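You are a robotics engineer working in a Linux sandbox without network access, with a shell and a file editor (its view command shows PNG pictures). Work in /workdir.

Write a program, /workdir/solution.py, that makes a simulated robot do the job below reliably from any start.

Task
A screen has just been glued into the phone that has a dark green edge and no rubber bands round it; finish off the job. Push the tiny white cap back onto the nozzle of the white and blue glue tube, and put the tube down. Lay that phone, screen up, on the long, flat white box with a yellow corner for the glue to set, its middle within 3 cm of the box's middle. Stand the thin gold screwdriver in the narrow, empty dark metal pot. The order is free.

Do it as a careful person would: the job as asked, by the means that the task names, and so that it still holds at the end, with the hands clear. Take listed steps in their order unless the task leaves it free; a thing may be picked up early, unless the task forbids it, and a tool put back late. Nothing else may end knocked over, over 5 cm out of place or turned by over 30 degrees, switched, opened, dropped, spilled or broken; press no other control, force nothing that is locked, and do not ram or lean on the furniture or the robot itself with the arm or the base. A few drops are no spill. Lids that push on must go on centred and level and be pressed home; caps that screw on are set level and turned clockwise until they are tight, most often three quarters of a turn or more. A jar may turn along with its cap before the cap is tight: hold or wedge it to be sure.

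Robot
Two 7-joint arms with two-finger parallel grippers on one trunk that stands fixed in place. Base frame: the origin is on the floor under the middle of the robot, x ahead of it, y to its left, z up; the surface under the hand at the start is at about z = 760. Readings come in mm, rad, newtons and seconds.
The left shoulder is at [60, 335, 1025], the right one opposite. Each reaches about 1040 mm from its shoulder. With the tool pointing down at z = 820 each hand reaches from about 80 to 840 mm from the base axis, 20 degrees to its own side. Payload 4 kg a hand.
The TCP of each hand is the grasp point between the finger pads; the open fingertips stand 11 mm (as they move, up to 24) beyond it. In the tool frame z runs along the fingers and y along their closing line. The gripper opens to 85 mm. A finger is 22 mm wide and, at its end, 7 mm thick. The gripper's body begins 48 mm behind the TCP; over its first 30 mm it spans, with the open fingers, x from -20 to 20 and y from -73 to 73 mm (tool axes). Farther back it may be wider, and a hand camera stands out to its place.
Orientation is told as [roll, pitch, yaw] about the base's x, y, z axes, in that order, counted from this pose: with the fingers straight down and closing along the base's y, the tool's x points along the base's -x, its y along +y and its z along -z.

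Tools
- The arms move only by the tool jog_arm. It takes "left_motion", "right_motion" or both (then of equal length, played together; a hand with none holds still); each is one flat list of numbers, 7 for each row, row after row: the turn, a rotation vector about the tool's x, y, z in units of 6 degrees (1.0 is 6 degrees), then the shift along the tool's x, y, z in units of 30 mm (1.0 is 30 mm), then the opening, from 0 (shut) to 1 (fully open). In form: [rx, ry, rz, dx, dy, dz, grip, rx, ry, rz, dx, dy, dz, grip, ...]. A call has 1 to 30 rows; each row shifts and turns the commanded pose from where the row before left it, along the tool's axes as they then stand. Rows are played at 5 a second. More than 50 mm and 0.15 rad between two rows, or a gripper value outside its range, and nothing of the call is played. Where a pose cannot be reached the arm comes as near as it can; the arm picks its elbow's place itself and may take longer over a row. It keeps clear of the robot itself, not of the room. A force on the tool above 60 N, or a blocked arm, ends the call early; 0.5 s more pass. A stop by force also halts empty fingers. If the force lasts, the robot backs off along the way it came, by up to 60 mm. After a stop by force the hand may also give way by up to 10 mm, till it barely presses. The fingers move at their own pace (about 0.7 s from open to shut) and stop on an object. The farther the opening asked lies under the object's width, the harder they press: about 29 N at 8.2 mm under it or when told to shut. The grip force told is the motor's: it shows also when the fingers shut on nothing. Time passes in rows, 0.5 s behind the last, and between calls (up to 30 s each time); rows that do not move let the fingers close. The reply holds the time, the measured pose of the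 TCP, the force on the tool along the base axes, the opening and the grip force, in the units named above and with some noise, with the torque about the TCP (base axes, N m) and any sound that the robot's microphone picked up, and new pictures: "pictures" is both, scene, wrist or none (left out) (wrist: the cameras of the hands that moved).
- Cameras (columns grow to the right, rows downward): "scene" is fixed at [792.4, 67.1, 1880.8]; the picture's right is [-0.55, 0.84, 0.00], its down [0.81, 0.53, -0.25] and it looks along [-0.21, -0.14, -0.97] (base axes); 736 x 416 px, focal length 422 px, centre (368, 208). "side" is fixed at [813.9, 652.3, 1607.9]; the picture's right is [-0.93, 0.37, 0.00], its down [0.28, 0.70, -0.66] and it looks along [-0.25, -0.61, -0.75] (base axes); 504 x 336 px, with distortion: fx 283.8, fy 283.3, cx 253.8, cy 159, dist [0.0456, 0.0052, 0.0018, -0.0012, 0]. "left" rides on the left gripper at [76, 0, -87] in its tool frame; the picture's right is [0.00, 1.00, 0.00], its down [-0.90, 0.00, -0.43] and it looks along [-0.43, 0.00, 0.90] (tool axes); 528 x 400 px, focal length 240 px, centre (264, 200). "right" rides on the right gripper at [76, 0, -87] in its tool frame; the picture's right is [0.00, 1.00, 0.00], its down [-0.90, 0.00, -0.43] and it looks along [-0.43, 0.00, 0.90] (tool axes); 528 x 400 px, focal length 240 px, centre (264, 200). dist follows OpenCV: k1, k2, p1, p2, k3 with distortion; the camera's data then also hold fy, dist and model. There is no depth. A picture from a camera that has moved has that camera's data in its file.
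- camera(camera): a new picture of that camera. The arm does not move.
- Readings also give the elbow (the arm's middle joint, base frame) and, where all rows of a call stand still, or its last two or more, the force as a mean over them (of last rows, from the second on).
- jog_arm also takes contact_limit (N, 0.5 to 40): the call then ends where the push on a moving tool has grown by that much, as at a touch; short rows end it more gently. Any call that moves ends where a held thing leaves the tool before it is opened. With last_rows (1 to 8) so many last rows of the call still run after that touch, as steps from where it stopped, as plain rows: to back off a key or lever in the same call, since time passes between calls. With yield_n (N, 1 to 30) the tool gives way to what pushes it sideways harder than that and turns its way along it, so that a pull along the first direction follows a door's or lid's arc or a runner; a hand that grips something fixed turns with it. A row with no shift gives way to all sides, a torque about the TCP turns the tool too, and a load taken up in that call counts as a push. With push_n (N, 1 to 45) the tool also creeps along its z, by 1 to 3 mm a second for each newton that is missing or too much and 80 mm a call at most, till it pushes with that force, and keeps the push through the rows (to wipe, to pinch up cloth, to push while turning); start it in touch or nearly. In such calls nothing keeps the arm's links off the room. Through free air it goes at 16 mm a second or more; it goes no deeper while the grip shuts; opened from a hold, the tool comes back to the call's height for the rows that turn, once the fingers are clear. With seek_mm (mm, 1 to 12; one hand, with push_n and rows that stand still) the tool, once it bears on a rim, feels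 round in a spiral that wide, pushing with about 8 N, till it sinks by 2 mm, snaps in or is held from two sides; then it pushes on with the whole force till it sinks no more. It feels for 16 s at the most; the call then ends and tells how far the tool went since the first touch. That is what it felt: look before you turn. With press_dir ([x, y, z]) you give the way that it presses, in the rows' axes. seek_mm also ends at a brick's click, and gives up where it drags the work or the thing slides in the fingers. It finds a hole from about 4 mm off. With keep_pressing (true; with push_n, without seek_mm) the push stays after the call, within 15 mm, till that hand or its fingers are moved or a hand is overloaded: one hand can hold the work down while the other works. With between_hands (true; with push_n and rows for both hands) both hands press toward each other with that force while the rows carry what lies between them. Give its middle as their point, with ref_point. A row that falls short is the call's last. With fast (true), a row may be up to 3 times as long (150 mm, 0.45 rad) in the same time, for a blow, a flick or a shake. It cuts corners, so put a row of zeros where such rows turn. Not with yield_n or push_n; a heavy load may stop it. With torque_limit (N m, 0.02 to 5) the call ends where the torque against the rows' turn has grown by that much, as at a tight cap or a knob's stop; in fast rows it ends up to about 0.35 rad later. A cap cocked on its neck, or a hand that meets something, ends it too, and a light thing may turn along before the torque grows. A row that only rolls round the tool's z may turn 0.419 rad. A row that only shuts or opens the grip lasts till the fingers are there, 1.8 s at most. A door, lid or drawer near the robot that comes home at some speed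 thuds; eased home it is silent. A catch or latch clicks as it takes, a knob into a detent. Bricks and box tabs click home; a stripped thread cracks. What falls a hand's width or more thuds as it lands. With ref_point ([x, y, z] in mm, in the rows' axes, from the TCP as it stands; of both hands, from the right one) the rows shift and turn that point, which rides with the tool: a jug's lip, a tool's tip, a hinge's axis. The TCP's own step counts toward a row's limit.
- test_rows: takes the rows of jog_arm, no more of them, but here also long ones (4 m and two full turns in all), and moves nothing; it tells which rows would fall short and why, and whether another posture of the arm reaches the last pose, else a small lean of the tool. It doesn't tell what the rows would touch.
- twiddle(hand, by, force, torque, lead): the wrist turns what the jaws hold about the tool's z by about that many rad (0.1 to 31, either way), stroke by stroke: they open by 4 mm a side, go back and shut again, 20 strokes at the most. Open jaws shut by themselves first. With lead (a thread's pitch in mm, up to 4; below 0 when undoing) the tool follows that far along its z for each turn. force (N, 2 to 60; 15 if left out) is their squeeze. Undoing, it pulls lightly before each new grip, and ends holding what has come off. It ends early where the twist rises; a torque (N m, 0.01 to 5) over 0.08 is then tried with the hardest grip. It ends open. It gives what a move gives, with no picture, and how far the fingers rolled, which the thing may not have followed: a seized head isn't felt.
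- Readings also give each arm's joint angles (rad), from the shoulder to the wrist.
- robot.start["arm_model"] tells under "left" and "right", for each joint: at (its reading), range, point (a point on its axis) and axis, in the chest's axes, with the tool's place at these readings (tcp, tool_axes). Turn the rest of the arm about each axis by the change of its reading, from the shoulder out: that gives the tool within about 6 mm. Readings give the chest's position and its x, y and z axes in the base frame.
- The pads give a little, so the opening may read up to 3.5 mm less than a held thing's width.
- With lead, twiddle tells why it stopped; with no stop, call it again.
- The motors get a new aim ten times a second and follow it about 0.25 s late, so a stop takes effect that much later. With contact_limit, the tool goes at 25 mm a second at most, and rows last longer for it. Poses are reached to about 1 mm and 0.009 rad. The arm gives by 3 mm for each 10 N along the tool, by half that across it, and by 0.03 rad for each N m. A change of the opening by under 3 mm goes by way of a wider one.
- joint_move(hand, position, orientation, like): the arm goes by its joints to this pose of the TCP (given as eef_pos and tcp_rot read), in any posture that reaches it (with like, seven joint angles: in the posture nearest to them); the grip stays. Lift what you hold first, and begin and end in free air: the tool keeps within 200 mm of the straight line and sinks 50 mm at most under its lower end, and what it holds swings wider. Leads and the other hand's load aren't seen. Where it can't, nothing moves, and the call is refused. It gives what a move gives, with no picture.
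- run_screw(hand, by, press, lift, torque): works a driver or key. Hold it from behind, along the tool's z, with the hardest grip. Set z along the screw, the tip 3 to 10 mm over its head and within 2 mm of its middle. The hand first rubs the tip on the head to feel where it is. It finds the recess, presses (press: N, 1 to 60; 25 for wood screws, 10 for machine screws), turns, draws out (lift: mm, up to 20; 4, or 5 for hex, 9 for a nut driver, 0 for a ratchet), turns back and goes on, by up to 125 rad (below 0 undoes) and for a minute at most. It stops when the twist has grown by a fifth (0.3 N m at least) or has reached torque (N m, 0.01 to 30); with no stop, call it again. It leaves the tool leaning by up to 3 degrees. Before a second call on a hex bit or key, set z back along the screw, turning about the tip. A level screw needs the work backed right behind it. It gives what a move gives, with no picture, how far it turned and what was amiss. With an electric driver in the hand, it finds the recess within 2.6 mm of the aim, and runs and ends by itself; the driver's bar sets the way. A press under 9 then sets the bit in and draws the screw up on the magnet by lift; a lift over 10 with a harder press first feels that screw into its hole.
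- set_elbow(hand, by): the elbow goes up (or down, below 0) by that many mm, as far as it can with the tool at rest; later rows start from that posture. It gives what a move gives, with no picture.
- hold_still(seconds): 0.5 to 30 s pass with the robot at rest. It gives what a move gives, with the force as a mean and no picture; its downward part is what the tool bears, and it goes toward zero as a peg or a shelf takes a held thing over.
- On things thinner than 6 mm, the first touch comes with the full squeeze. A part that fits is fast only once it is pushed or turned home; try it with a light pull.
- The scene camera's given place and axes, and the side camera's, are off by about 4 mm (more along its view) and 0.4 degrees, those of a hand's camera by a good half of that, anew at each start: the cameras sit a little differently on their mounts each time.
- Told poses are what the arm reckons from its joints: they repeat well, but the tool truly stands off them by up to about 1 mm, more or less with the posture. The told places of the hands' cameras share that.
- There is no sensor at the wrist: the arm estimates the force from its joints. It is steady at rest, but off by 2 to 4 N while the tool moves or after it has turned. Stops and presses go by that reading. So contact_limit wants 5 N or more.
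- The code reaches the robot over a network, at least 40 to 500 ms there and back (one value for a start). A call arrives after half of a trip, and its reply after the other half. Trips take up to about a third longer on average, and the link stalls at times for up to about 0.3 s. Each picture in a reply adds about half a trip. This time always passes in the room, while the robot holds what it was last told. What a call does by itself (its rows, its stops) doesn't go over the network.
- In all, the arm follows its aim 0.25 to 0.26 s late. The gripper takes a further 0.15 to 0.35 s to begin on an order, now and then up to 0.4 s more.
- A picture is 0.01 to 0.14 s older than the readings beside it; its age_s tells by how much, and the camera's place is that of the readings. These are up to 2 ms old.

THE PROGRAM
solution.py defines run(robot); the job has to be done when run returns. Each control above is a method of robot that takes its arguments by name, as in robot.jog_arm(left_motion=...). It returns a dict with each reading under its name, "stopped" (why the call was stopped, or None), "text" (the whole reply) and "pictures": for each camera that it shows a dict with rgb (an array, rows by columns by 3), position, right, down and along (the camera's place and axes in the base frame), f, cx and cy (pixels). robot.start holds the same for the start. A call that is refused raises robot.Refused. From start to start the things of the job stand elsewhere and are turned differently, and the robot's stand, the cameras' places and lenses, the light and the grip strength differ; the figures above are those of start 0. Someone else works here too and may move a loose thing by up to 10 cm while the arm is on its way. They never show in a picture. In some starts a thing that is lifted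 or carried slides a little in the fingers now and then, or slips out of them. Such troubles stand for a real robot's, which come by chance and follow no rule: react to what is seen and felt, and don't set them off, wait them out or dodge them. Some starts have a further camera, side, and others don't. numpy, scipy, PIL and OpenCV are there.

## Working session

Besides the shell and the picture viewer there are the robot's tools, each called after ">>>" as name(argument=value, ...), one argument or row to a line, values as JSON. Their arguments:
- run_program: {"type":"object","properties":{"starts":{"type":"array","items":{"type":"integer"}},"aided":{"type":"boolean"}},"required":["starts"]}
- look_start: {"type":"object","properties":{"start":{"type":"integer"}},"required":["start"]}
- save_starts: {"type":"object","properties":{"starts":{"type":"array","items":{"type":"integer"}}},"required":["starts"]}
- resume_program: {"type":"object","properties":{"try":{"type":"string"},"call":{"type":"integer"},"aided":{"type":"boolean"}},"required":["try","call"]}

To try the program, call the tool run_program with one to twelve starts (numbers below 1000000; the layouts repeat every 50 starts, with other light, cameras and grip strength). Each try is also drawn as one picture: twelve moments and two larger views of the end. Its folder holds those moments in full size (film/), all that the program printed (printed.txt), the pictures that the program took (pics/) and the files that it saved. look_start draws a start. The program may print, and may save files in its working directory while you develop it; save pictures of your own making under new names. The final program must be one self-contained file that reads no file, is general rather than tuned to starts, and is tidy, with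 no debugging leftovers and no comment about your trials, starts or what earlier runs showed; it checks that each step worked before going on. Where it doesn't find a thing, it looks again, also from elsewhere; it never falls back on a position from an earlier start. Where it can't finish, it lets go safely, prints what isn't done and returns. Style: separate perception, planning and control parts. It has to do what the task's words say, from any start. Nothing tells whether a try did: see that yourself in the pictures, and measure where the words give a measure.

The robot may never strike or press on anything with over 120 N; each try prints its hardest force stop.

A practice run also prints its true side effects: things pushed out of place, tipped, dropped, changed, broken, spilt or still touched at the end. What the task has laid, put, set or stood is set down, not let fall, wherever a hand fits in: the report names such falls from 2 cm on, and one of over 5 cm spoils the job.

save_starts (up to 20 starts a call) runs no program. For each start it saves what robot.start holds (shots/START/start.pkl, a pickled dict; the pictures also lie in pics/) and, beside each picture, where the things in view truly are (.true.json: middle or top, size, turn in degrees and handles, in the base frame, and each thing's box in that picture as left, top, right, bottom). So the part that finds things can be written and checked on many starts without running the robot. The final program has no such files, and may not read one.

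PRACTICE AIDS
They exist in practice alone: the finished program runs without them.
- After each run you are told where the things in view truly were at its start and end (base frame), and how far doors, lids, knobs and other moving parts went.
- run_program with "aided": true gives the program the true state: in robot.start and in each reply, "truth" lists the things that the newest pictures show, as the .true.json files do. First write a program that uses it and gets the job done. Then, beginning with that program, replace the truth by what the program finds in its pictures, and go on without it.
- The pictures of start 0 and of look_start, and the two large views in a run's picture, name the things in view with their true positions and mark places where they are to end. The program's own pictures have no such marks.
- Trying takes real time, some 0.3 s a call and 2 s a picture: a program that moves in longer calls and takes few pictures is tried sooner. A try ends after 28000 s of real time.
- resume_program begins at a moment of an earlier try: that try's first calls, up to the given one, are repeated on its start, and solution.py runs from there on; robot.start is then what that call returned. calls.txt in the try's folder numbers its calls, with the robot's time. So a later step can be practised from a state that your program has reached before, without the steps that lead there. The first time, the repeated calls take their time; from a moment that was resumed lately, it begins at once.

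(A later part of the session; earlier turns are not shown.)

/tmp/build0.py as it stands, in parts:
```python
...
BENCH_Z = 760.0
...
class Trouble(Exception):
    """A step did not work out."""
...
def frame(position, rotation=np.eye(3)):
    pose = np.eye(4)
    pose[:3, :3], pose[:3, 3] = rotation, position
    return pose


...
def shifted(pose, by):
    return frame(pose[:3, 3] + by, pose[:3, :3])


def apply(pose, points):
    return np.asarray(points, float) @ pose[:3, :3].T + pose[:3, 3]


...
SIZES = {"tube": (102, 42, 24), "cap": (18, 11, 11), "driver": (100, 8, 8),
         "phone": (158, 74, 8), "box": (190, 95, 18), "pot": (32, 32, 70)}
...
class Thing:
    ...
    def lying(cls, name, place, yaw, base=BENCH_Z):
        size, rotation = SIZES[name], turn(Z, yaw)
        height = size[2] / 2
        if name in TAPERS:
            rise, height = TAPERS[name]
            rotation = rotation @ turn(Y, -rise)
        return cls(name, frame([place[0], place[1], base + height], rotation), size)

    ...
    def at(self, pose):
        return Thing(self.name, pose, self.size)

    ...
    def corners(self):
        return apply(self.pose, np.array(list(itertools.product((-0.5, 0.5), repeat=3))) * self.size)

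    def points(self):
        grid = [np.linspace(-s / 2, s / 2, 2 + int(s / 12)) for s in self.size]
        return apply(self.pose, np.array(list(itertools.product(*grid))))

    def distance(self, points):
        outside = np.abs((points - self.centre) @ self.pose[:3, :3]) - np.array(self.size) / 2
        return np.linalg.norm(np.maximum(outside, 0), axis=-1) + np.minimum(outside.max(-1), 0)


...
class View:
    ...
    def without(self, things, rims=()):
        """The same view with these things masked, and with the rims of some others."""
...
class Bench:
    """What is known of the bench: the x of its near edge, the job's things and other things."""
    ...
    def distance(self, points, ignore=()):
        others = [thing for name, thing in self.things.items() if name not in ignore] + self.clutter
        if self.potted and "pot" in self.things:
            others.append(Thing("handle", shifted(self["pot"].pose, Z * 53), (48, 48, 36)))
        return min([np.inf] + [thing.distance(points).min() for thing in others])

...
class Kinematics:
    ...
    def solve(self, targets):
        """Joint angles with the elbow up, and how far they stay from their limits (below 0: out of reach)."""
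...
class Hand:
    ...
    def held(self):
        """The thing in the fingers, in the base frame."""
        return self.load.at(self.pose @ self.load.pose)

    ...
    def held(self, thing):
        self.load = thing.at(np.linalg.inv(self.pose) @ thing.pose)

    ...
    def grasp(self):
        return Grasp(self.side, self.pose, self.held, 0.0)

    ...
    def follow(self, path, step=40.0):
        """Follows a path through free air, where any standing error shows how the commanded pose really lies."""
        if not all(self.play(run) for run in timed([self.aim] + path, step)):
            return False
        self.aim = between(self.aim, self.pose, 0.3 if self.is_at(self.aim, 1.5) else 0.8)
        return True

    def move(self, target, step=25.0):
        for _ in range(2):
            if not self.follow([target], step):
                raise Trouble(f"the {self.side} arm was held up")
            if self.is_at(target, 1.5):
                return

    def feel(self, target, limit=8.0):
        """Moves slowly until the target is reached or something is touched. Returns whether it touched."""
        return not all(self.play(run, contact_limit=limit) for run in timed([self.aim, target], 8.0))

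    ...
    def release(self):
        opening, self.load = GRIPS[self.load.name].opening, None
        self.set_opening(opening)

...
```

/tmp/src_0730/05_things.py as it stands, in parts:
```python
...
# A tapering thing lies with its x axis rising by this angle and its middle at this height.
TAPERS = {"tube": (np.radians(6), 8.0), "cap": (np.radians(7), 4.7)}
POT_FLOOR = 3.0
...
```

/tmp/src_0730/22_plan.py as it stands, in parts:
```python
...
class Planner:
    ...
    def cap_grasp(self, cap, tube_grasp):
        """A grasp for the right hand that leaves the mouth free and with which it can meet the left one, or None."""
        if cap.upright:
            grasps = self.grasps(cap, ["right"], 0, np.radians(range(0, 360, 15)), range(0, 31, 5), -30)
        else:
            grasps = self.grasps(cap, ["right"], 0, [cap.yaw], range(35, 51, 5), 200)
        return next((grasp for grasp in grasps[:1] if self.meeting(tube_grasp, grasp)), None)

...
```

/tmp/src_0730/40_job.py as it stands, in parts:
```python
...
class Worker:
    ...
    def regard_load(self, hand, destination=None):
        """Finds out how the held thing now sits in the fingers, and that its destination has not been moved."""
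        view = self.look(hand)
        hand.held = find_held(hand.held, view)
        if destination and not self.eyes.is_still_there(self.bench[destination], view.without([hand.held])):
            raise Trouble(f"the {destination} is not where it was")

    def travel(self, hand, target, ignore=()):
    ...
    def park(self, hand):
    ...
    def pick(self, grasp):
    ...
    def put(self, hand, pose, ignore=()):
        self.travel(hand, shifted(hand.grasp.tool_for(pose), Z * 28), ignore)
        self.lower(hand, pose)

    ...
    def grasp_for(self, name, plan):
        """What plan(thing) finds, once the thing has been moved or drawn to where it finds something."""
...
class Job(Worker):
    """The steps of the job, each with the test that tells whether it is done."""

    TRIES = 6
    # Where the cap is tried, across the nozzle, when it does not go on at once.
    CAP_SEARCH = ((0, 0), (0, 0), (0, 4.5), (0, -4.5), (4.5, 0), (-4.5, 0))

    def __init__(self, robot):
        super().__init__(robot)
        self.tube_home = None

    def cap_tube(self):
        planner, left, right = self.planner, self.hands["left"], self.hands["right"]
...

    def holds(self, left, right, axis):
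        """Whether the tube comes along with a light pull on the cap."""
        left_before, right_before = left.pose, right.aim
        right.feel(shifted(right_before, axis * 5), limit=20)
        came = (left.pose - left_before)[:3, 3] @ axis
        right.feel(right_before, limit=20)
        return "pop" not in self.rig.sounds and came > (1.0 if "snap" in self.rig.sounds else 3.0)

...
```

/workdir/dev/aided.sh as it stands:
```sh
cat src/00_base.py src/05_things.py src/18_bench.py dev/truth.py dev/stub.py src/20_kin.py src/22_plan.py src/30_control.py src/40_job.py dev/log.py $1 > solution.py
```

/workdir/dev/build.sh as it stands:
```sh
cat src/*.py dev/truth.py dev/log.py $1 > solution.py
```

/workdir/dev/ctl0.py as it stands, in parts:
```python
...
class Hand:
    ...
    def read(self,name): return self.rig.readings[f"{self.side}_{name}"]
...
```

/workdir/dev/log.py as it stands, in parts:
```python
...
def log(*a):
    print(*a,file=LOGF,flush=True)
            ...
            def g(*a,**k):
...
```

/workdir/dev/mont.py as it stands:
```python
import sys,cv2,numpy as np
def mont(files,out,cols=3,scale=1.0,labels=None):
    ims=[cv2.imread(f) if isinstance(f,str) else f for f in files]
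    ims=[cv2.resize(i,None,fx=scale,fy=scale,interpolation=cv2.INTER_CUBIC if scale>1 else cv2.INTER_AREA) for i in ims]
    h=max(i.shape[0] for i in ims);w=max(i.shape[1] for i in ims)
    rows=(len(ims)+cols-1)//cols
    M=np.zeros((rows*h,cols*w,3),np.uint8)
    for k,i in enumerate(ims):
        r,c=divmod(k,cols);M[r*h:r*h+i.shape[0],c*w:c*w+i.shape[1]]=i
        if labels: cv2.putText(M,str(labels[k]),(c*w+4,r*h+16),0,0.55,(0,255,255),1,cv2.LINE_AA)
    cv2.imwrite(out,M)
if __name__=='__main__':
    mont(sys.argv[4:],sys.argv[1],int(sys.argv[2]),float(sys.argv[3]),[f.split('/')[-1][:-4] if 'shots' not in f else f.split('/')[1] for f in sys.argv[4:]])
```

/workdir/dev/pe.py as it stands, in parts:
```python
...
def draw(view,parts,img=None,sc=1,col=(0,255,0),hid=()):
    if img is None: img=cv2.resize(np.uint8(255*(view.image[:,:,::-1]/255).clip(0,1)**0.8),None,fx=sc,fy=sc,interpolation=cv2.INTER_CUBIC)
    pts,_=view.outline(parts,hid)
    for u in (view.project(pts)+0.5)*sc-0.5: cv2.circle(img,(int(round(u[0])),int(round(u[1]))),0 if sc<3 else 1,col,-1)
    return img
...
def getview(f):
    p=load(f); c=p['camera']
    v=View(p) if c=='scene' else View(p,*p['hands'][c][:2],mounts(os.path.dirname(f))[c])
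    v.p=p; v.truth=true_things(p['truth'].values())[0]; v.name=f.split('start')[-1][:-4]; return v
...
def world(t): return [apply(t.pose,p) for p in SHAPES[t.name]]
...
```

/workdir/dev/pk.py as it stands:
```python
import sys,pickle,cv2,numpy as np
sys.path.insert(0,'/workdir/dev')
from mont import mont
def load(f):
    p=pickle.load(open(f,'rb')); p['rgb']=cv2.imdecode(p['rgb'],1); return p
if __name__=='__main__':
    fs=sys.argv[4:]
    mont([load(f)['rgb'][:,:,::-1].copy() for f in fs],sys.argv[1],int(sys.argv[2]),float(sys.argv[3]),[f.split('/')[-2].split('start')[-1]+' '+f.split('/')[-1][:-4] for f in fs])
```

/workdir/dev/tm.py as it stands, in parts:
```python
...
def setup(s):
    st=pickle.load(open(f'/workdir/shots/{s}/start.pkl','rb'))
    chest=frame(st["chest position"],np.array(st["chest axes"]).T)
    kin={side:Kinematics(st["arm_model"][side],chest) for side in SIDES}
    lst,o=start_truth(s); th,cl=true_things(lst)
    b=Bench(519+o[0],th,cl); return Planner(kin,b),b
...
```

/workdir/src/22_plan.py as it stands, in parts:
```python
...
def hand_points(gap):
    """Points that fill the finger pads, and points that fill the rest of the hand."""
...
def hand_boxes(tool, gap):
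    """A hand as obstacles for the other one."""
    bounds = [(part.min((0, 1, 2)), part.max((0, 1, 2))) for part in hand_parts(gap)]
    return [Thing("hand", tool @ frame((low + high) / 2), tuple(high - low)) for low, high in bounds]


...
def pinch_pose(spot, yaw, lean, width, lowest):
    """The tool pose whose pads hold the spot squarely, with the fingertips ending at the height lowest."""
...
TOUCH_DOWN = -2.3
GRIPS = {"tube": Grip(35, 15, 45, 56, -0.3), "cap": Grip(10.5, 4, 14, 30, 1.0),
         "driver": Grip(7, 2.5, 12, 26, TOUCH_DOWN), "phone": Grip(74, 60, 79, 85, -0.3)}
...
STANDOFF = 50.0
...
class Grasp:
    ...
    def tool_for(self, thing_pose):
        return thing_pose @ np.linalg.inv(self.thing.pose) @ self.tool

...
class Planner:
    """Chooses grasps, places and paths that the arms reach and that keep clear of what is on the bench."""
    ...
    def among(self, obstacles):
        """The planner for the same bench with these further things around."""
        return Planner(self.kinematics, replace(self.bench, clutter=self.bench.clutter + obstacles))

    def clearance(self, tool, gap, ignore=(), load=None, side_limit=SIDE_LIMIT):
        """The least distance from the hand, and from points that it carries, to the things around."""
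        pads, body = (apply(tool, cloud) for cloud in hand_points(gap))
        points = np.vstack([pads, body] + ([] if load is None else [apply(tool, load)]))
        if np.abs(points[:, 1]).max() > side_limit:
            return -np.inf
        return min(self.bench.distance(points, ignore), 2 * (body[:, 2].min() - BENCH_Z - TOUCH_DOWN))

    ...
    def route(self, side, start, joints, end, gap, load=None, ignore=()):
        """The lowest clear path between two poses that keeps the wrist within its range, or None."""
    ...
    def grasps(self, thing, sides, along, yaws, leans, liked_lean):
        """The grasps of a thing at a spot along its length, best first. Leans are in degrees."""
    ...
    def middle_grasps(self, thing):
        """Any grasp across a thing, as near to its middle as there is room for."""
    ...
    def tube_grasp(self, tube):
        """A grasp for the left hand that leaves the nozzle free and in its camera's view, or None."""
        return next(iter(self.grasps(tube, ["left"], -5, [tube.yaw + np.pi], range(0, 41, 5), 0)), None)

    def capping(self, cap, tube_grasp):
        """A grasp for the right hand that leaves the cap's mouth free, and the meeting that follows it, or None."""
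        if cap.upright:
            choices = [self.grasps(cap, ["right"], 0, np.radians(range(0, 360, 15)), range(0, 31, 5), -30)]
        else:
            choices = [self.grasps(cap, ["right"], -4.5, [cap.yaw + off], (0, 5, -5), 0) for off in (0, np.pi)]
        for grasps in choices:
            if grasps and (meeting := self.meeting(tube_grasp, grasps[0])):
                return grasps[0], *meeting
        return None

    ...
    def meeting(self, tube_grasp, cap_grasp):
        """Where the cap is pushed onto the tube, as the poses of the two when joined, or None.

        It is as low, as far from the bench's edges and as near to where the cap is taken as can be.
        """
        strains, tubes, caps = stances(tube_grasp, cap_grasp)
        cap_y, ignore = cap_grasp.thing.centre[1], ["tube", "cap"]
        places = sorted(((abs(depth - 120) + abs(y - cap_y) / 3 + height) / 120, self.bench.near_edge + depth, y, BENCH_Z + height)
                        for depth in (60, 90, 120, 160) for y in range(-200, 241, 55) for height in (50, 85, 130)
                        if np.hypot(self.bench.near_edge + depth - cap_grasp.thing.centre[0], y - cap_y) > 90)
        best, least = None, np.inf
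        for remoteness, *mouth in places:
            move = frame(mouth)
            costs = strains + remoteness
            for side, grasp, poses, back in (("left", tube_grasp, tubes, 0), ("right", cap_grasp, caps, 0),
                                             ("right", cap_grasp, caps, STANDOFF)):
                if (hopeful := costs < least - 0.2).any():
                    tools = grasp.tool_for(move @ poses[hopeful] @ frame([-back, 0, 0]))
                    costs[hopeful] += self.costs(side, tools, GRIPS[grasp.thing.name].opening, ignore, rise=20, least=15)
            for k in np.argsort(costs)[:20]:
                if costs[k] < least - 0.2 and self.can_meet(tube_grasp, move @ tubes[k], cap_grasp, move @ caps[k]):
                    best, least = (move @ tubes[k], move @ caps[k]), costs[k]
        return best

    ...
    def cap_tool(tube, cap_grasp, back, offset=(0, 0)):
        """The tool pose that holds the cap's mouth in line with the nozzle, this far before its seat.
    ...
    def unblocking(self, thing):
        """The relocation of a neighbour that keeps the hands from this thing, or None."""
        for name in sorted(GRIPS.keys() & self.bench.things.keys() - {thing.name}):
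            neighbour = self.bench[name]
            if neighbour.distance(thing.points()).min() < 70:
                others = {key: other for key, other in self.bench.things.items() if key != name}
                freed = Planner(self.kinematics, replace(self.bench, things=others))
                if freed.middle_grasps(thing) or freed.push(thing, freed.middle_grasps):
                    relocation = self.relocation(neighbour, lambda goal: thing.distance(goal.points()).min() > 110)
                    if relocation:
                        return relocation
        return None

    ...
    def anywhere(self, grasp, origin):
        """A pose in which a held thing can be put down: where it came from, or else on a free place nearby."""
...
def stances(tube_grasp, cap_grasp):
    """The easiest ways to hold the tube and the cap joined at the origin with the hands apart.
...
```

```bash
cd /workdir; cat > /tmp/t.py <<'E'
__name__='x'; exec(open('/workdir/dev/tm.py').read())
import collections
for s,p,y in ((8,[578,-230],115),(13,[735,-385],-68)):
    pl,b=setup(s); tg=pl.tube_grasp(b['tube']); c=b.things['cap']=Thing.lying('cap',p,np.radians(y))
    for off in (0,np.pi):
        gs=pl.grasps(c,['right'],-4.5,[c.yaw+off],(0,5,-5),0); print(s,off,[round(g.cost,2) for g in gs])
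        if not gs: continue
        st,tu,ca=stances(tg,gs[0]); print(st[[0,10,-1]])
        why=collections.Counter()
        def can(tube_grasp, tube_pose, cap_grasp, cap_pose,self=pl):
            tube, lifted = tube_grasp.thing.at(tube_pose), shifted(cap_grasp.tool, Z * 35)
            if min(self.bench.distance(tube.points(), ["tube", "cap"]), tube.corners()[:, 2].min() - BENCH_Z) < 12: why['tube']+=1; return False
            planner = self.among([tube, *hand_boxes(tube_grasp.tool_for(tube_pose), GRIPS["tube"].width)])
            if min(planner.clearance(shifted(lifted, Z * up), GRIPS["cap"].opening, self.bench.things) for up in (0, 80, 160)) < 35: why['wait']+=1; return False
            why['route']+=1; return False
        pl.can_meet=can; pl.meeting(tg,gs[0]); print(why); break
E
timeout 400 python3 /tmp/t.py
```

```text
8 0 [np.float64(0.14), np.float64(0.16), np.float64(0.45)]
[1.94301065 2.60179677 3.50884252]
Counter({'wait': 1406, 'tube': 81})
13 0 [np.float64(0.01), np.float64(0.08), np.float64(0.09)]
[2.01145772 2.60305468 3.71121188]
Counter({'wait': 1204, 'tube': 65})
```

```bash
cd /workdir; python3 - <<'E'
s=open('src/22_plan.py').read()
s=s.replace('''        planner = self.among([tube, *hand_boxes(tube_grasp.tool_for(tube_pose), GRIPS["tube"].width)])
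        if min(planner.clearance(shifted(lifted, Z * up), GRIPS["cap"].opening, self.bench.things) for up in (0, 80, 160)) < 35:
            return False
        end = cap_grasp.tool_for(cap_pose @ frame([-STANDOFF, 0, 0]))
        path = planner.route("right", lifted, self.kinematics["right"].solve(lifted)[0][0], end, GRIPS["cap"].opening,
                             apply(np.linalg.inv(cap_grasp.tool), cap_grasp.thing.points()), ["tube", "cap"])
''','''        gap, waiting = GRIPS["cap"].opening, [tube, *hand_boxes(tube_grasp.tool_for(tube_pose), GRIPS["tube"].width)]
        coming = np.vstack([apply(shifted(lifted, Z * up), cloud) for up in (-35, 40, 120) for cloud in hand_points(gap)])
        if Bench(clutter=waiting).distance(coming) < 35:
            return False
        end = cap_grasp.tool_for(cap_pose @ frame([-STANDOFF, 0, 0]))
        path = self.among(waiting).route("right", lifted, self.kinematics["right"].solve(lifted)[0][0], end, gap,
                                         apply(np.linalg.inv(cap_grasp.tool), cap_grasp.thing.points()), ["tube", "cap"])
''')
s=s.replace("(abs(depth - 120) + abs(y - cap_y) / 3 + height) / 120","(abs(depth - Bench.DEPTH / 2) + abs(y - cap_y) / 3 + height) / 120").replace("for depth in (60, 90, 120, 160) for y in range(-200","for depth in (65, 100, 135, 170) for y in range(-200")
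open('src/22_plan.py','w').write(s)
E
export OMP_NUM_THREADS=1 OPENBLAS_NUM_THREADS=1; (timeout 560 python3 dev/tm.py stand "range(35)" > /tmp/o1 2>&1 & timeout 560 python3 dev/tm.py lie "range(35)" > /tmp/o2 2>&1; wait); cut -c1-150 /tmp/o1 | sed 's/ lean 0//; s/sight/s/g; s/tilt/t/g' ; cut -c1-150 /tmp/o2 | sed 's/ lean 0//; s/sight/s/g; s/tilt/t/g'
```

```text
0 tl 5 519 cap [ 630. -150.] -0 1s mouth [135. -35.  85.] carry 140 turn 80 noz -120/15 L t 15 to -44 s 42 R t 75 to 60 s 46
1 tl 15 519 cap [ 630. -200.] -0 1s mouth [135. -90.  85.] carry 136 turn 74 noz -120/30 L t 16 to -60 s 47 R t 60 to 60 s 26
2 tl 30 619 cap [ 730. -200.] -0 1s mouth [135. -35.  85.] carry 183 turn 66 noz -150/30 L t 26 to -39 s 41 R t 60 to 30 s 24
3 tl 20 569 cap [ 680. -200.] -0 1s mouth [135. -90.  85.] carry 136 turn 66 noz -150/30 L t 27 to -61 s 49 R t 60 to 30 s 24
4 tl 15 569 cap [ 680. -200.] -0 1s mouth [135. -90.  85.] carry 136 turn 74 noz -120/30 L t 16 to -60 s 47 R t 60 to 60 s 26
5 tl 20 569 cap [ 680. -200.] -0 1s mouth [135. -90.  85.] carry 136 turn 66 noz -150/30 L t 27 to -61 s 49 R t 60 to 30 s 24
6 tl 20 519 cap [ 630. -250.] -0 1s mouth [135. -90.  85.] carry 179 turn 74 noz -120/30 L t 14 to -43 s 42 R t 60 to 60 s 26
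7 tl 15 519 cap [ 630. -200.] -0 1s mouth [135. -90.  85.] carry 136 turn 74 noz -120/30 L t 16 to -60 s 47 R t 60 to 60 s 26
8 tl 5 519 cap [ 630. -150.] -0 0s mouth [135. -35.  50.] carry 124 turn 102 noz -90/15 L t 4 to -90 s 40 R t 75 to 90 s 41
9 tl 20 569 cap [ 680. -200.] -0 1s mouth [135. -90.  85.] carry 136 turn 66 noz -150/30 L t 27 to -61 s 49 R t 60 to 30 s 24
10 tl 20 519 cap [ 630. -250.] -0 1s mouth [ 135. -145.   85.] carry 132 turn 74 noz -120/30 L t 14 to -43 s 42 R t 60 to 60 s 26
11 tl 20 569 cap [ 680. -200.] -0 1s mouth [135. -90.  85.] carry 136 turn 66 noz -150/30 L t 27 to -61 s 49 R t 60 to 30 s 24
12 tl 20 519 cap [ 630. -250.] -0 1s mouth [ 135. -145.   85.] carry 132 turn 83 noz -90/30 L t 14 to -13 s 42 R t 60 to 90 s 32
13 tl 20 569 cap [ 680. -200.] -0 1s mouth [135. -90.  85.] carry 136 turn 66 noz -150/30 L t 27 to -61 s 49 R t 60 to 30 s 24
14 tl 30 569 cap [ 680. -250.] -0 2s mouth [135. -90.  85.] carry 179 turn 76 noz 180/15 L t 25 to -30 s 21 R t 75 to -0 s 39
15 tl 30 619 cap [ 730. -200.] -0 1s mouth [135. -35.  85.] carry 183 turn 66 noz -150/30 L t 26 to -39 s 41 R t 60 to 30 s 24
16 no tube grasp
17 tl 20 569 cap [ 680. -200.] -0 1s mouth [135. -90.  85.] carry 136 turn 83 noz -120/30 L t 14 to -43 s 42 R t 64 to 57 s 35 lean 5
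18 tl 20 569 cap [ 680. -200.] -0 1s mouth [135. -90.  85.] carry 136 turn 66 noz -150/30 L t 27 to -61 s 49 R t 60 to 30 s 24
19 tl 20 569 cap [ 680. -200.] -0 3s mouth [135.  75.  50.] carry 279 turn 80 noz -150/15 L t 11 to 30 s 25 R t 75 to 30 s 39
20 tl 15 519 cap [ 630. -200.] -0 1s mouth [135. -90.  85.] carry 136 turn 93 noz -90/30 L t 9 to -90 s 45 R t 60 to 90 s 26
21 tl 40 619 cap [ 730. -250.] -0 0s None
22 tl 15 569 cap [ 680. -150.] -0 1s mouth [135. -35.  85.] carry 140 turn 62 noz -150/30 L t 28 to -71 s 53 R t 60 to 30 s 26
23 tl 30 619 cap [ 730. -200.] -0 1s mouth [135. -90.  85.] carry 136 turn 80 noz -150/15 L t 34 to -16 s 33 R t 75 to 30 s 39
24 tl 20 569 cap [ 680. -200.] -0 1s mouth [135. -90.  85.] carry 136 turn 66 noz -150/30 L t 27 to -61 s 49 R t 60 to 30 s 24
25 tl 15 519 cap [ 630. -200.] -0 1s mouth [135. -90.  85.] carry 136 turn 74 noz -120/30 L t 16 to -60 s 47 R t 60 to 60 s 26
26 tl 20 519 cap [ 630. -250.] -0 1s mouth [ 135. -145.   85.] carry 132 turn 74 noz -120/30 L t 14 to -43 s 42 R t 60 to 60 s 26
27 tl 30 619 cap [ 730. -200.] -0 1s mouth [135. -35.  85.] carry 183 turn 66 noz -150/30 L t 26 to -39 s 41 R t 60 to 30 s 24
28 tl 15 519 cap [ 630. -200.] -0 1s mouth [135. -90.  85.] carry 136 turn 74 noz -120/30 L t 16 to -60 s 47 R t 60 to 60 s 26
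29 tl 5 519 cap [ 630. -150.] -0 1s mouth [135. -35.  50.] carry 124 turn 102 noz -90/15 L t 4 to -90 s 40 R t 75 to 90 s 41
30 tl 25 619 cap [ 730. -150.] -0 1s mouth [135. -35.  85.] carry 140 turn 75 noz 180/15 L t 32 to -55 s 36 R t 80 to -0 s 44 lean 5
31 tl 20 569 cap [ 680. -200.] -0 1s mouth [135. -90.  85.] carry 136 turn 93 noz -150/30 L t 40 to -54 s 59 R t 60 to 30 s 24
32 tl 15 569 cap [ 680. -150.] -0 1s mouth [135. -35.  85.] carry 140 turn 116 noz -150/30 L t 28 to -71 s 53 R t 60 to 30 s 26
33 tl 15 569 cap [ 680. -150.] -0 1s mouth [135. -35.  85.] carry 140 turn 74 noz -120/30 L t 16 to -60 s 47 R t 60 to 60 s 26
34 tl 30 619 cap [ 730. -200.] -0 1s mouth [135. -35.  85.] carry 183 turn 66 noz -150/30 L t 26 to -39 s 41 R t 60 to 30 s 24
0 tl 5 519 cap [ 634. -158.] 15 0s mouth [135. -35.  50.] carry 133 turn 61 noz 180/0 L t 32 to -69 s 38 R t 60 to 98 s 69
1 tl 15 519 cap [ 614. -165.] -162 0s None
2 tl 30 619 cap [ 736. -231.] -67 2s mouth [135. -90.  85.] carry 164 turn 72 noz 150/0 L t 66 to -80 s 60 R t 60 to 68 s 69
3 tl 20 569 cap [ 741. -353.] -72 0s mouth [ 135. -200.   50.] carry 164 turn 94 noz 180/0 L t 63 to -61 s 60 R t 60 to 98 s 69
4 tl 15 569 cap [ 660. -210.] -9 1s mouth [135. -35.  85.] carry 198 turn 47 noz 180/0 L t 76 to -68 s 76 R t 46 to 107 s 62 lean 5
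5 tl 20 569 cap [ 656. -279.] -175 0s None
6 tl 20 519 cap [ 647. -239.] -8 1s mouth [135. -90.  50.] carry 156 turn 76 noz 180/0 L t 51 to -55 s 46 R t 75 to 97 s 79
7 tl 15 519 cap [ 630. -182.] -81 0s mouth [135. -35.  50.] carry 156 turn 80 noz 150/0 L t 49 to -92 s 47 R t 60 to 62 s 67 lean 5
8 tl 5 519 cap [ 578. -230.] 115 2s mouth [100. -90.  50.] carry 153 turn 118 noz 180/0 L t 61 to -77 s 63 R t 46 to 107 s 62 lean 5
9 tl 20 569 cap [ 656. -185.] -143 0s mouth [135. -90.  50.] carry 116 turn 152 noz 180/0 L t 63 to -61 s 60 R t 61 to 104 s 70 lean 5
10 tl 20 519 cap [ 597. -294.] -62 0s mouth [ 135. -145.   50.] carry 165 turn 57 noz 150/0 L t 63 to -91 s 60 R t 45 to 63 s 56 lean 5
11 tl 20 569 cap [ 665. -218.] -26 0s mouth [135. -90.  50.] carry 141 turn 75 noz 150/0 L t 51 to -85 s 46 R t 75 to 67 s 79
12 tl 20 519 cap [ 611. -329.] -37 0s mouth [ 135. -200.   50.] carry 143 turn 47 noz 150/0 L t 63 to -91 s 60 R t 45 to 63 s 56 lean 5
13 tl 20 569 cap [ 735. -385.] -68 1s mouth [135. -90.  50.] carry 300 turn 91 noz 180/0 L t 63 to -61 s 60 R t 60 to 98 s 69
14 tl 30 569 cap [ 701. -309.] -107 2s mouth [ 135. -145.   85.] carry 182 turn 98 noz 150/0 L t 66 to -80 s 60 R t 60 to 62 s 67 lean 5
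15 tl 30 619 cap [ 687. -256.] -154 2s mouth [135. -90.  85.] carry 196 turn 48 noz 30/30 L t 73 to -92 s 90 R t 47 to 73 s 26
16 no tube grasp
17 tl 20 569 cap [ 713. -180.] -159 0s None
18 tl 20 569 cap [ 667. -268.] 101 0s mouth [135. -35.  50.] carry 240 turn 138 noz 150/0 L t 51 to -85 s 46 R t 75 to 72 s 80 lean 5
19 tl 20 569 cap [ 661. -160.] -102 1s mouth [135. -35.  85.] carry 154 turn 111 noz 180/0 L t 77 to -63 s 75 R t 45 to 100 s 59
20 tl 15 519 cap [ 640. -175.] 26 0s mouth [135. -35.  50.] carry 148 turn 78 noz 150/0 L t 49 to -92 s 47 R t 60 to 68 s 69
21 tl 40 619 cap [ 706. -315.] -15 7s mouth [135. -90.  85.] carry 244 turn 63 noz 180/0 L t 80 to -43 s 75 R t 60 to 98 s 69
22 tl 15 569 cap [ 638. -222.] 32 0s mouth [135. -90.  50.] carry 155 turn 66 noz 180/0 L t 49 to -62 s 47 R t 60 to 98 s 69
23 tl 30 619 cap [ 747. -187.] 46 2s mouth [135. -35.  85.] carry 172 turn 72 noz 180/0 L t 66 to -50 s 60 R t 60 to 92 s 67 lean 5
24 tl 20 569 cap [ 721. -179.] -153 1s mouth [135.  20.  50.] carry 205 turn 135 noz 150/0 L t 63 to -91 s 60 R t 61 to 74 s 63 lean 5
25 tl 15 519 cap [ 641. -200.] 78 2s mouth [100. -35.  50.] carry 173 turn 93 noz 180/0 L t 49 to -62 s 47 R t 60 to 98 s 69
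26 tl 20 519 cap [ 572. -431.] 24 1s mouth [ 100. -200.   50.] carry 240 turn 88 noz 150/0 L t 51 to -85 s 46 R t 75 to 67 s 79
27 tl 30 619 cap [ 692. -228.] 65 2s mouth [135. -35.  85.] carry 218 turn 106 noz 150/0 L t 66 to -80 s 60 R t 60 to 68 s 69
28 tl 15 519 cap [ 594. -192.] -84 1s mouth [135. -35.  50.] carry 174 turn 96 noz 180/0 L t 62 to -66 s 61 R t 45 to 100 s 59
29 tl 5 519 cap [ 618. -147.] -173 2s mouth [135.  20.  50.] carry 177 turn 178 noz 180/0 L t 32 to -69 s 38 R t 60 to 98 s 64
30 tl 25 619 cap [ 724. -167.] -48 2s mouth [135.  20.  85.] carry 206 turn 64 noz 150/0 L t 65 to -85 s 60 R t 60 to 68 s 69
31 tl 20 569 cap [ 668. -184.] -118 0s None
32 tl 15 569 cap [ 730. -121.] -61 0s mouth [135.  20.  50.] carry 151 turn 87 noz 180/0 L t 49 to -62 s 47 R t 60 to 98 s 69
33 tl 15 569 cap [ 692. -184.] -33 0s mouth [135. -35.  50.] carry 156 turn 70 noz 180/0 L t 49 to -62 s 47 R t 60 to 98 s 69
34 tl 30 619 cap [ 729. -275.] 87 3s mouth [135. -90.  85.] carry 204 turn 123 noz 150/0 L t 66 to -80 s 60 R t 60 to 68 s 69
```

```bash
cd /workdir; python3 - <<'E'
s=open('src/22_plan.py').read()
s=s.replace('''        if cap.upright:
            choices = [self.grasps(cap, ["right"], 0, np.radians(range(0, 360, 15)), range(0, 31, 5), -30)]
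        else:
            choices = [self.grasps(cap, ["right"], -4.5, [cap.yaw + off], (0, 5, -5), 0) for off in (0, np.pi)]
        for grasps in choices:
            if grasps and (meeting := self.meeting(tube_grasp, grasps[0])):
''','''        if cap.upright:
            choices = [(0, np.radians(range(0, 360, 15)), leans) for leans in ((0, 5, 10), (15, 20, 25, 30))]
        else:
            choices = [(-4.5, [cap.yaw + off], (0, 5, -5)) for off in (0, np.pi)]
        for along, yaws, leans in choices:
            grasps = self.without("tube").grasps(cap, ["right"], along, yaws, leans, 0)
            if grasps and (meeting := self.meeting(tube_grasp, grasps[0])):
''')
s=s.replace('''    def clearance(self, tool''','''    def without(self, name):
        """The planner for the same bench once this thing has been taken away."""
        things = {key: thing for key, thing in self.bench.things.items() if key != name}
        return Planner(self.kinematics, replace(self.bench, things=things))

    def clearance(self, tool''')
s=s.replace('''                others = {key: other for key, other in self.bench.things.items() if key != name}
                freed = Planner(self.kinematics, replace(self.bench, things=others))
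''','''                freed = self.without(name)
''')
open('src/22_plan.py','w').write(s)

s=open('src/05_things.py').read()
s=s.replace('"cap": (np.radians(7), 4.7)','"cap": (np.radians(11), 5.0)')
open('src/05_things.py','w').write(s)

s=open('src/40_job.py').read()
a=s.index('    # Where the cap is tried'); b=s.index('    def holds(')
s=s[:a]+'''    # Where the cap is tried, across the nozzle, while it does not go on.
    CAP_SEARCH = ((0, 0), (4, 0), (-4, 0), (0, 4), (0, -4), (0, 0))

    def __init__(self, robot):
        super().__init__(robot)
        self.tube_home = None

    def cap_tube(self):
        planner, left, right = self.planner, self.hands["left"], self.hands["right"]
        tube_grasp = self.grasp_for("tube", planner.tube_grasp)
        cap_grasp, tube_pose, cap_pose = self.grasp_for("cap", lambda cap: planner.capping(cap, tube_grasp))
        self.pick(tube_grasp)
        self.travel(left, left.grasp.tool_for(tube_pose))
        self.pick(cap_grasp)
        self.regard_load(right)
        self.travel(right, right.grasp.tool_for(cap_pose @ frame([-STANDOFF, 0, 0])))
        self.join(left, right)
        self.bench.capped = True
        self.park(right)
        self.put(left, planner.anywhere(left.grasp, self.tube_home))

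    def join(self, left, right):
        """Pushes the cap onto the nozzle, lets go of it once it holds, and draws the right hand back."""
        rest, standoff = left.aim, right.aim
        try:
            for offset in self.CAP_SEARCH:
                self.regard_load(right)
                self.regard_load(left)
                axis, start = left.held.axis, self.planner.cap_tool(left.held, right.grasp, 18, offset)
                right.move(start, step=12)
                self.rig.sounds.clear()
                if right.feel(shifted(start, -axis * 58), limit=17) and self.holds(left, right, axis):
                    right.release()
                    return
                right.move(shifted(start, axis * 8), step=12)
                left.move(rest)
            raise Trouble("the cap would not snap onto the nozzle")
        finally:
            right.follow([standoff], step=12)

'''+s[b:]
open('src/40_job.py','w').write(s)
E
export OMP_NUM_THREADS=1 OPENBLAS_NUM_THREADS=1; python3 dev/tm.py stand "[21]"; python3 dev/tm.py lie "[1,5,17,31]"; cat dev/tc.py
```

```text
21 tl 40 619 cap [ 730. -250.] -0 14s mouth [135. -90. 130.] carry 202 turn 74 noz 180/45 L tilt 41 to -66 sight 62 R tilt 54 to 16 sight 38 lean 15
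1 tl 15 519 cap [ 614. -165.] -162 1s mouth [135. -35.  85.] carry 158 turn 66 noz 0/15 L tilt 57 to -106 sight 66 R tilt 65 to 70 sight 57 lean 0
5 tl 20 569 cap [ 656. -279.] -175 0s None
17 tl 20 569 cap [ 713. -180.] -159 0s None
31 tl 20 569 cap [ 668. -184.] -118 0s None
"""close-up test: tc.py names"""
exec(open('/workdir/dev/pe.py').read())
np.set_printoptions(precision=2,suppress=True,linewidth=200); rng=np.random.default_rng(0)
for name in sys.argv[1].split(','):
    rows=[];N=[];FA=[];none=[];ratio=[]
    for r in RUNS:
        for f in sorted(glob.glob(f'{r}/*_check{name}_*.pkl')):
            v=getview(f); t=v.truth[name]; b=Bench(v.p['near_edge']-8)
            if name not in v.p['bench'] or np.linalg.norm(v.p['bench'][name][:3,3]-t.centre)>8 or (name=='cap' and not t.upright): continue
            ld=v.p['hands'][v.p['camera']][2]
            if ld: v=v.without([Thing(ld[0],v.tool@ld[1],SIZES[ld[0]])])
            def test(sh,dy):
                eyes=Eyes(b); g=t.at(frame(t.centre+sh,turn(Z,dy)@t.pose[:3,:3])); NOTES.clear(); ok=(eyes.is_still_there if name in('pot','box') else eyes.find_again)(g,v); return bool(ok),NOTES[-1]
            ok,(_,fd,a,q,aw,*fits)=test([*rng.normal(0,1.5,2),0],rng.normal(0,0.025))
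            if not ok: none.append((v.name[:6],round(float(a),2),round(float(aw),1)))
            if name=='cap' and ok: ratio.append((round(max(q for q,t in fits[0] if t.upright)/max(q for q,t in fits[0] if not t.upright),2),v.name[:6]))
            d=fd.centre-t.centre; rows.append([d@heading(t.yaw),d@heading(t.yaw+np.pi/2),np.degrees(wrap(fd.yaw-t.yaw)),a,q,aw]); N.append(v.name[:6])
            for sh in (heading(t.yaw)*50*rng.choice([-1,1]),heading(rng.uniform(0,7))*75):
                ok,n=test(sh,0); FA.append((ok,round(float(n[2]),2)))
    R=np.array(rows); N=np.array(N)
    print(name,len(R),'err mean',R[:,:3].mean(0),'sd',R[:,:3].std(0),'NONE',none,sorted(ratio)[:6])
    for k,lab,sg in((0,'along',-1),(1,'across',-1),(2,'yaw',-1),(3,'agree',1),(4,'qual',1)):
        o=np.argsort(sg*np.abs(R[:,k]))[:4]; print('  ',lab,R[o,k],N[o],'med',np.median(R[:,k]).round(2))
    print('   moved but accepted:',sum(o for o,_ in FA),'of',len(FA),sorted(a for o,a in FA if o)[-12:])
```

```bash
cd /workdir; cat > /tmp/t.py <<'E'
__name__='x'; exec(open('/workdir/dev/tm.py').read())
for s,p,y in ((5,[656,-279],-175),(17,[713,-180],-159),(31,[668,-184],-118)):
    pl,b=setup(s); c=b.things['cap']=Thing.lying('cap',p,np.radians(y))
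    print(s,{n:round(t.distance(c.points()).min()) for n,t in list(b.things.items())+[('w',b.clutter[0])]},len(pl.middle_grasps(c)))
    for off in (0,np.pi):
        T=pinch_pose(c.centre,c.yaw+off,0,10.5,758); q,m=pl.kinematics['right'].solve(T); print('  ',q.round(2),m,pl.without('tube').clearance(T,30,['cap']))
E
timeout 400 python3 /tmp/t.py
```

```text
5 {'tube': 141, 'phone': 201, 'box': 338, 'driver': 104, 'pot': 139, 'cap': 0, 'w': 22} 0
   [[ 0.08  0.94 -0.    1.24  0.    0.96 -3.14]] [-0.18307925] -1.5772727272727707
   [[0.08 0.94 0.   1.24 0.   0.96 0.  ]] [0.90710114] -1.5772727272727707
17 {'tube': 39, 'phone': 167, 'box': 406, 'driver': 214, 'pot': 18, 'cap': 0, 'w': 119} 0
   [[ 0.22  1.12 -0.    0.84  0.    1.19 -3.  ]] [-0.04465399] -9.402272727272702
   [[ 0.22  1.12 -0.    0.83  0.    1.19  0.14]] [0.50445324] -9.402272727272702
31 {'tube': 41, 'phone': 229, 'box': 412, 'driver': 21, 'pot': 61, 'cap': 0, 'w': 112} 3
   [[ 0.23  1.   -0.    1.1  -0.    1.04 -2.29]] [0.66115904] 1.0865290387295783
   [[ 0.23  1.    0.    1.1  -0.    1.04  0.85]] [0.77140333] 1.0834556175970205
```

```bash
cd /workdir; sed -i 's/"cap": Grip(10.5, 4, 14, 30, 1.0)/"cap": Grip(10.5, 4, 14, 24, 1.0)/' src/22_plan.py
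cat > dev/h3.py <<'E'
def hook(job):
    ct=job.cap_tube; job.TRIES=2
    def cap_tube():
        ct(); raise ValueError('stop')
    job.cap_tube=cap_tube
    def stop(): raise ValueError('stop')
    job.stand_driver=stop
E
sh dev/build.sh dev/h3.py; grep -h "is_still_there" runs/01[789]*/log.txt | cut -c1-150; grep -n -B12 -A3 "phone is not where" runs/018_start23/log.txt | cut -c1-170
```

```text
     . is_still_there pot [761. -98. 795.] err [1. 0. 0.] yaw -0/57 tilt 0/0 1.0 0.3 0.0
     . is_still_there pot [761. -98. 795.] err [1. 0. 0.] yaw -0/57 tilt 0/0 1.0 0.36 0.0
     . is_still_there box [674. 390. 769.] err [0.9 0.5 0. ] yaw 54/54 tilt 0/0 0.81 0.36 0.0
     . is_still_there pot [ 763. -178.  795.] err [-0.8 -0.3  0. ] yaw -0/-85 tilt 0/0 1.0 0.23 0.0
     . is_still_there pot [ 763. -178.  795.] err [-0.8 -0.3  0. ] yaw -0/-85 tilt 0/0 1.0 0.33 0.0
     . is_still_there box [615. 347. 769.] err [-0.8 -0.9  0. ] yaw 124/-56 tilt nan/0 1.0 0.43 0.0
     . is_still_there pot [ 763. -126.  795.] err [ 1.3 -2.6  0. ] yaw -0/-147 tilt 0/0 0.97 0.2 0.0
     . is_still_there pot [ 763. -126.  795.] err [ 1.3 -2.6  0. ] yaw -0/-147 tilt 0/0 1.0 0.43 0.0
     . is_still_there box [695. 446. 769.] err [ 2.7 -0.1  0. ] yaw 17/-163 tilt 0/0 1.0 0.37 0.0
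     . is_still_there pot [ 700. -402.  795.] err [-0.5 -0.2  0. ] yaw -0/105 tilt 0/0 1.0 0.3 0.0
     . is_still_there pot [ 700. -402.  795.] err [-0.5 -0.2  0. ] yaw -0/105 tilt 0/0 1.0 0.36 0.0
     . is_still_there box [712. 456. 769.] err [1.6 0.4 0. ] yaw 7/-173 tilt 0/0 0.0 0.38 0.0
     . is_still_there box [712. 457. 769.] err [1.5 0.7 0. ] yaw 7/-173 tilt 0/0 1.0 0.44 0.0
     . is_still_there pot [750. -46. 795.] err [ 0.7 -1.   0. ] yaw -0/81 tilt 0/0 0.97 0.33 0.0
     . is_still_there pot [750. -46. 795.] err [ 0.7 -1.   0. ] yaw -0/81 tilt 0/0 1.0 0.32 0.0
     . is_still_there box [593. 411. 769.] err [-0.1 -0.5  0. ] yaw 100/-80 tilt 0/0 1.0 0.39 0.0
456-  992 r jog_ [ 439.9 -430.1  999.8] gap 84.8 F [0.2, 0.2, -0.7] q [-0.8  0.2 -0.5  1.9  0.   0.9  0.2] 
457-     . cap_is_on on [695.  49. 768.] err [-0.2 -0.6  0. ] yaw 86/87 tilt 6/84 0.2 0.02
458-   = edge 619.0 capped False potted True missing ['cap'] clutter 3 mount {'right': [0.8, 1.0, 3.8], 'left': [0.5, -1.0, -2.8]}
459-   = box [712. 457. 769.] err [1.5 0.7 0. ] yaw 7/-173 tilt 0/0
460-   = phone [773. 225. 764.] err [0.6 0.5 0. ] yaw 143/-36 tilt 0/0
461-   = tube [695.  49. 768.] err [-0.2 -0.6  0. ] yaw 86/87 tilt 6/84
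462-   = pot [ 701. -402.  795.] err [-0.3 -0.2  0. ] yaw -0/105 tilt 0/0
463-LAY_PHONE 
464-PICK phone left lean 10
465-  1006 l jog_ [770.1 226.1 836.9] gap 85.2 F [-1.3, 0.3, -0.5] q [ 0.1  1.1 -0.2  0.8  0.1  1.1  0.5] 
466-   pic 119 checkphone left
467-     . find_again phone [773. 225. 764.] err [59.6 46.5  0. ] yaw 143/-39 tilt 0/0 0.81 0.0 68.41
468:RECOVER the phone is not where it was
469-  1010 l jog_ [ 439.   429.7 1000.2] gap 85.2 F [0.1, 0.5, -1.0] q [-0.3  0.1 -0.   1.9 -0.1  0.9  0.3] 
470-SURVEY 
471-  1014 l jog_ [627.1 129.7 994.4] gap 85.2 F [-2.6, 1.3, -0.9] q [ 0.4  0.5 -0.1  1.5  0.3  0.8 -0.6] 
```

>>> resume_program(
  try="013_start8",
  call=43,
  aided=true,
)

```text
start 8: the program ran to its end; ended at 237 s after 53 calls; force stops 0; side effects: none; picture: runs/022_start8/film.png
truly, at the start (base frame, mm): glue tube middle [650.0, -61.0, 768.0], turned -90.0 degrees; green phone middle [754.0, 295.0, 764.0], turned -90.0 degrees; screen box middle [593.0, 412.0, 769.0], turned -80.0 degrees; pentalobe screwdriver middle [558.0, 97.0, 764.0], turned -74.0 degrees; steel pot middle [749.0, -45.0, 795.0], turned 81.0 degrees; glue cap middle [630.0, -150.0, 769.0], turned -90.0 degrees; watch display middle [620.0, -280.0, 764.0], turned -90.0 degrees
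truly, at the end (base frame, mm): glue tube middle [652.0, 29.0, 768.0], turned -93.0 degrees; green phone middle [754.0, 295.0, 764.0], turned -90.0 degrees; screen box middle [593.0, 412.0, 769.0], turned -80.0 degrees; pentalobe screwdriver middle [558.0, 97.0, 764.0], turned -74.0 degrees; steel pot middle [749.0, -45.0, 795.0], turned 81.0 degrees; glue cap middle [592.0, 32.0, 774.0], turned 87.0 degrees; watch display middle [620.0, -280.0, 764.0], turned -90.0 degrees; board brush middle [650.0, -500.0, 766.0], turned 0.0 degrees; camera parts box middle [700.0, -625.0, 772.0], turned -10.0 degrees; used tissue middle [1026.0, -135.0, 766.0], its own corners [[1027.0, -92.0, 765.0], [987.0, -153.0, 760.0], [1034.0, -173.0, 773.0], [1062.0, -123.0, 777.0]], 93% lying open; phone pouch middle [937.0, -270.0, 767.0], turned -87.0 degrees
truly, parts that move: solder sucker plunger slides from 0 (shut) to 24 (open) mm: -0 at the start, -0 to -0 on the way, -0 at the end
CRASH ValueError('stop')
```

```bash
cd /workdir; cat > dev/lg.sh <<'E'
# lg.sh run from to : compact log
sed -n "/$2/,/$3/p" runs/$1/log.txt | grep -v "pic " | sed -e 's/q \[[^]]*\]//; s/F \[[^]]*\]//; s/ jog_//; s/  */ /g; s/\[ /[/g; s/stopped in row.*the force on the tool changed.*/TOUCH/' | cut -c1-${4:-150}
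E
sh dev/lg.sh 022_start8 ^CAP_TUBE ^PUT; cat > /tmp/v1.py <<'E'
exec(open('dev/pe.py').read())
ims=[]
for f in sorted(glob.glob(sys.argv[1]+'/*regard_load*.pkl'))[:int(sys.argv[2])]:
    v=getview(f); ld=v.p['hands'][v.p['camera']][2]; t=Thing(ld[0],v.tool@ld[1],SIZES[ld[0]])
    ims.append(draw(v,world(t)))
mont_=np.vstack([np.hstack(ims[i:i+3]+[ims[0]*0]*(3-len(ims[i:i+3]))) for i in range(0,len(ims),3)])
cv2.imwrite('/tmp/a.png',mont_)
E
python3 /tmp/v1.py runs/022_start8 3
```

```text
CAP_TUBE 
INSPECT 
 153 r [607.7 -114.9 828.7] gap 85.2 
 . find_again cap [639. -115. 765.] err [-0.2 -0.3 0. ] yaw 82/-178 tilt 11/107 0.98 0.36 0.0
PICK tube left lean 0
 159 r [439.8 -430.4 1000.6] gap 85.2 
 163 l [657.9 29.5 842. ] gap 56.4 
 . find_again tube [652. 29. 768.] err [0.5 0.3 0. ] yaw -180/179 tilt 6/84 0.89 0.54 2.83
 166 l [657.7 29.7 806.6] gap 56.4 
 . find_again tube [653. 30. 768.] err [0.6 0.9 0. ] yaw -180/179 tilt 6/84 0.87 0.51 2.83
 170 l [657.8 30.6 782.7] gap 56.4 
 172 l [657.9 30. 783.1] gap 37.6 
 174 l [657.6 30.4 817.2] gap 37.6 [tube [-0. 0. 0.] y-90.0 t84]
 178 l [707.4 34.4 817.6] gap 37.6 [tube [-1. 0. -0.] y-88.0 t89]
PICK cap right lean 0
 182 r [638.6 -120.3 841.3] gap 24.0 [tube [-1. 0. -0.] y-88.0 t89]
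 . find_again cap [639. -116. 765.] err [0.1 -0.8 0. ] yaw 80/-178 tilt 11/107 0.98 0.49 0.0
 185 r [638.6 -120.7 806.3] gap 24.0 [tube [-1. -0. -0.] y-88.0 t89]
 . find_again cap [639. -116. 765.] err [0.1 -0.9 0. ] yaw 80/-178 tilt 11/107 0.98 0.43 0.0
 189 r [638.9 -119.6 783.9] gap 24.0 [tube [-1. -0. -0.] y-88.0 t89]
 191 r [639.2 -120. 784.2] gap 10.9 [tube [-1. -0. -0.] y-88.0 t89]
 193 r [638.9 -120. 817.4] gap 10.9 [tube [-1. -0. -0.] y-88.0 t89] [cap [1. -1. 0.] y149.0 t93]
 . find_held cap [640. -116. 798.] err [0.6 -1. 0.2] yaw 81/-121 tilt 11/93 0.35
 198 r [590.6 10.8 825.3] gap 10.9 [tube [-1. -0. -0.] y-88.0 t89] [cap [-1. -0. 2.] y100.0 t83]
 . find_held cap [593. 20. 810.] err [1.4 -1.1 0.5] yaw 0/-170 tilt 30/83 0.34
 . find_held tube [704. 21. 810.] err [0.6 -0.2 -0. ] yaw -180/-178 tilt 60/89 0.37
 203 r [622.3 10.7 828.2] gap 10.9 [tube [-0. -0. -1.] y-88.0 t89] [cap [-1. -0. 2.] y101.0 t82]
 206 r [656.1 15.5 826. ] gap 10.9 [tube [-0. 0. -1.] y-88.0 t91] [cap [-2. 0. 2.] y97.0 t86] heard: snap TOUCH
HOLDS 
 208 r [653.4 14.3 827. ] gap 10.9 [tube [0. -0. -1.] y-89.0 t91] [cap [-1. 0. 2.] y97.0 t86]
 209 hold_still
 211 r [655.5 15.4 826.5] gap 10.9 [tube [-0. 0. -1.] y-89.0 t91] [cap [-1. 0. 2.] y97.0 t86]
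HOLDS True ['snap']
 213 r [655.7 15.2 825.7] gap 24.0 [tube [0. 0. 0.] y-88.0 t91]
 216 r [590.1 10.7 825.9] gap 24.0 [tube [-0. -0. 0.] y-88.0 t91]
 221 r [440. -429.3 1000.1] gap 24.0 [tube [0. -0. 0.] y-89.0 t91]
 223 r [439.4 -429.2 1000.3] gap 85.2 [tube [0. -0. 0.] y-89.0 t91]
 226 r join [440.2 -429.9 1000. ] gap 85.2 [tube [0. -0. 0.] y-89.0 t91]
PUT 
```

View /tmp/a.png

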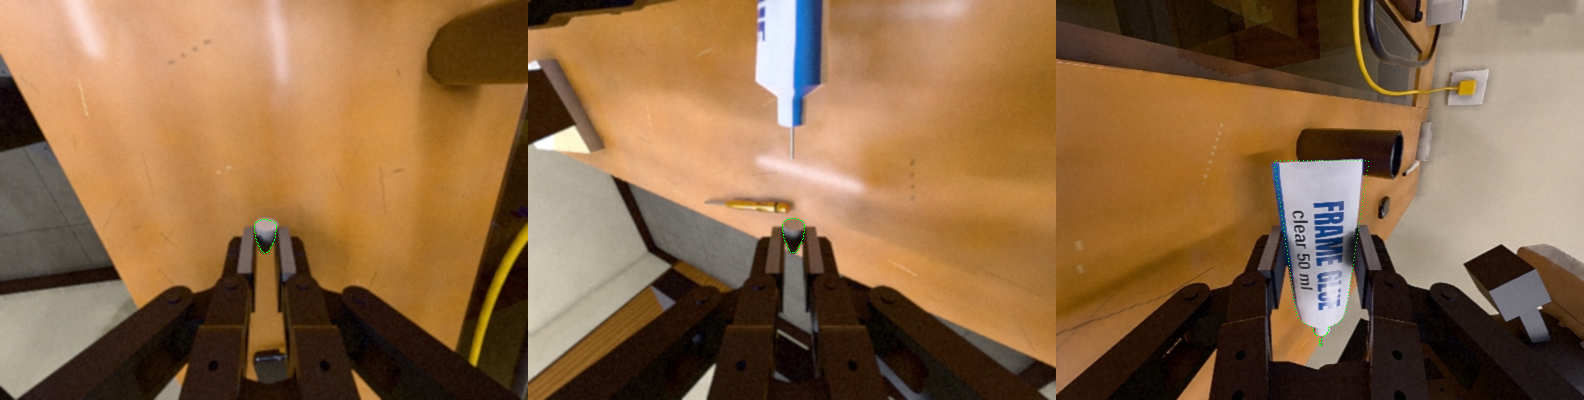

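>>> resume_program(
  try="013_start23",
  call=42,
  aided=true,
)

```text
start 23: the program ran to its end; ended at 378 s after 115 calls; force stops 0; side effects: glue tube was pushed out of place; picture: runs/023_start23/film.png
truly, at the start (base frame, mm): glue tube middle [749.0, -111.0, 768.0], turned -90.0 degrees; green phone middle [848.0, 32.0, 764.0], turned -90.0 degrees; screen box middle [710.0, 456.0, 769.0], turned -173.0 degrees; pentalobe screwdriver middle [865.0, -119.0, 764.0], turned 7.0 degrees; steel pot middle [701.0, -402.0, 795.0], turned 105.0 degrees
truly, at the end (base frame, mm): glue tube middle [692.0, 28.0, 768.0], turned 178.0 degrees; green phone middle [848.0, 32.0, 764.0], turned -90.0 degrees; screen box middle [710.0, 456.0, 769.0], turned -173.0 degrees; pentalobe screwdriver middle [865.0, -119.0, 764.0], turned 7.0 degrees; steel pot middle [701.0, -402.0, 795.0], turned 105.0 degrees; glue cap middle [787.0, 79.0, 765.0], turned 29.0 degrees; watch display middle [720.0, -330.0, 764.0], turned -90.0 degrees
truly, parts that move: solder sucker plunger slides from 0 (shut) to 24 (open) mm: -0 at the start, -0 to -0 on the way, -0 at the end; booster volt dial turns from 0 (shut) to 270 (open) degrees: 0 at the start, 0 to 0 on the way, 0 at the end
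Trying again: the tube is not in the fingers.
Trying again: the cap is not in the fingers.
CRASH ValueError('stop')
```

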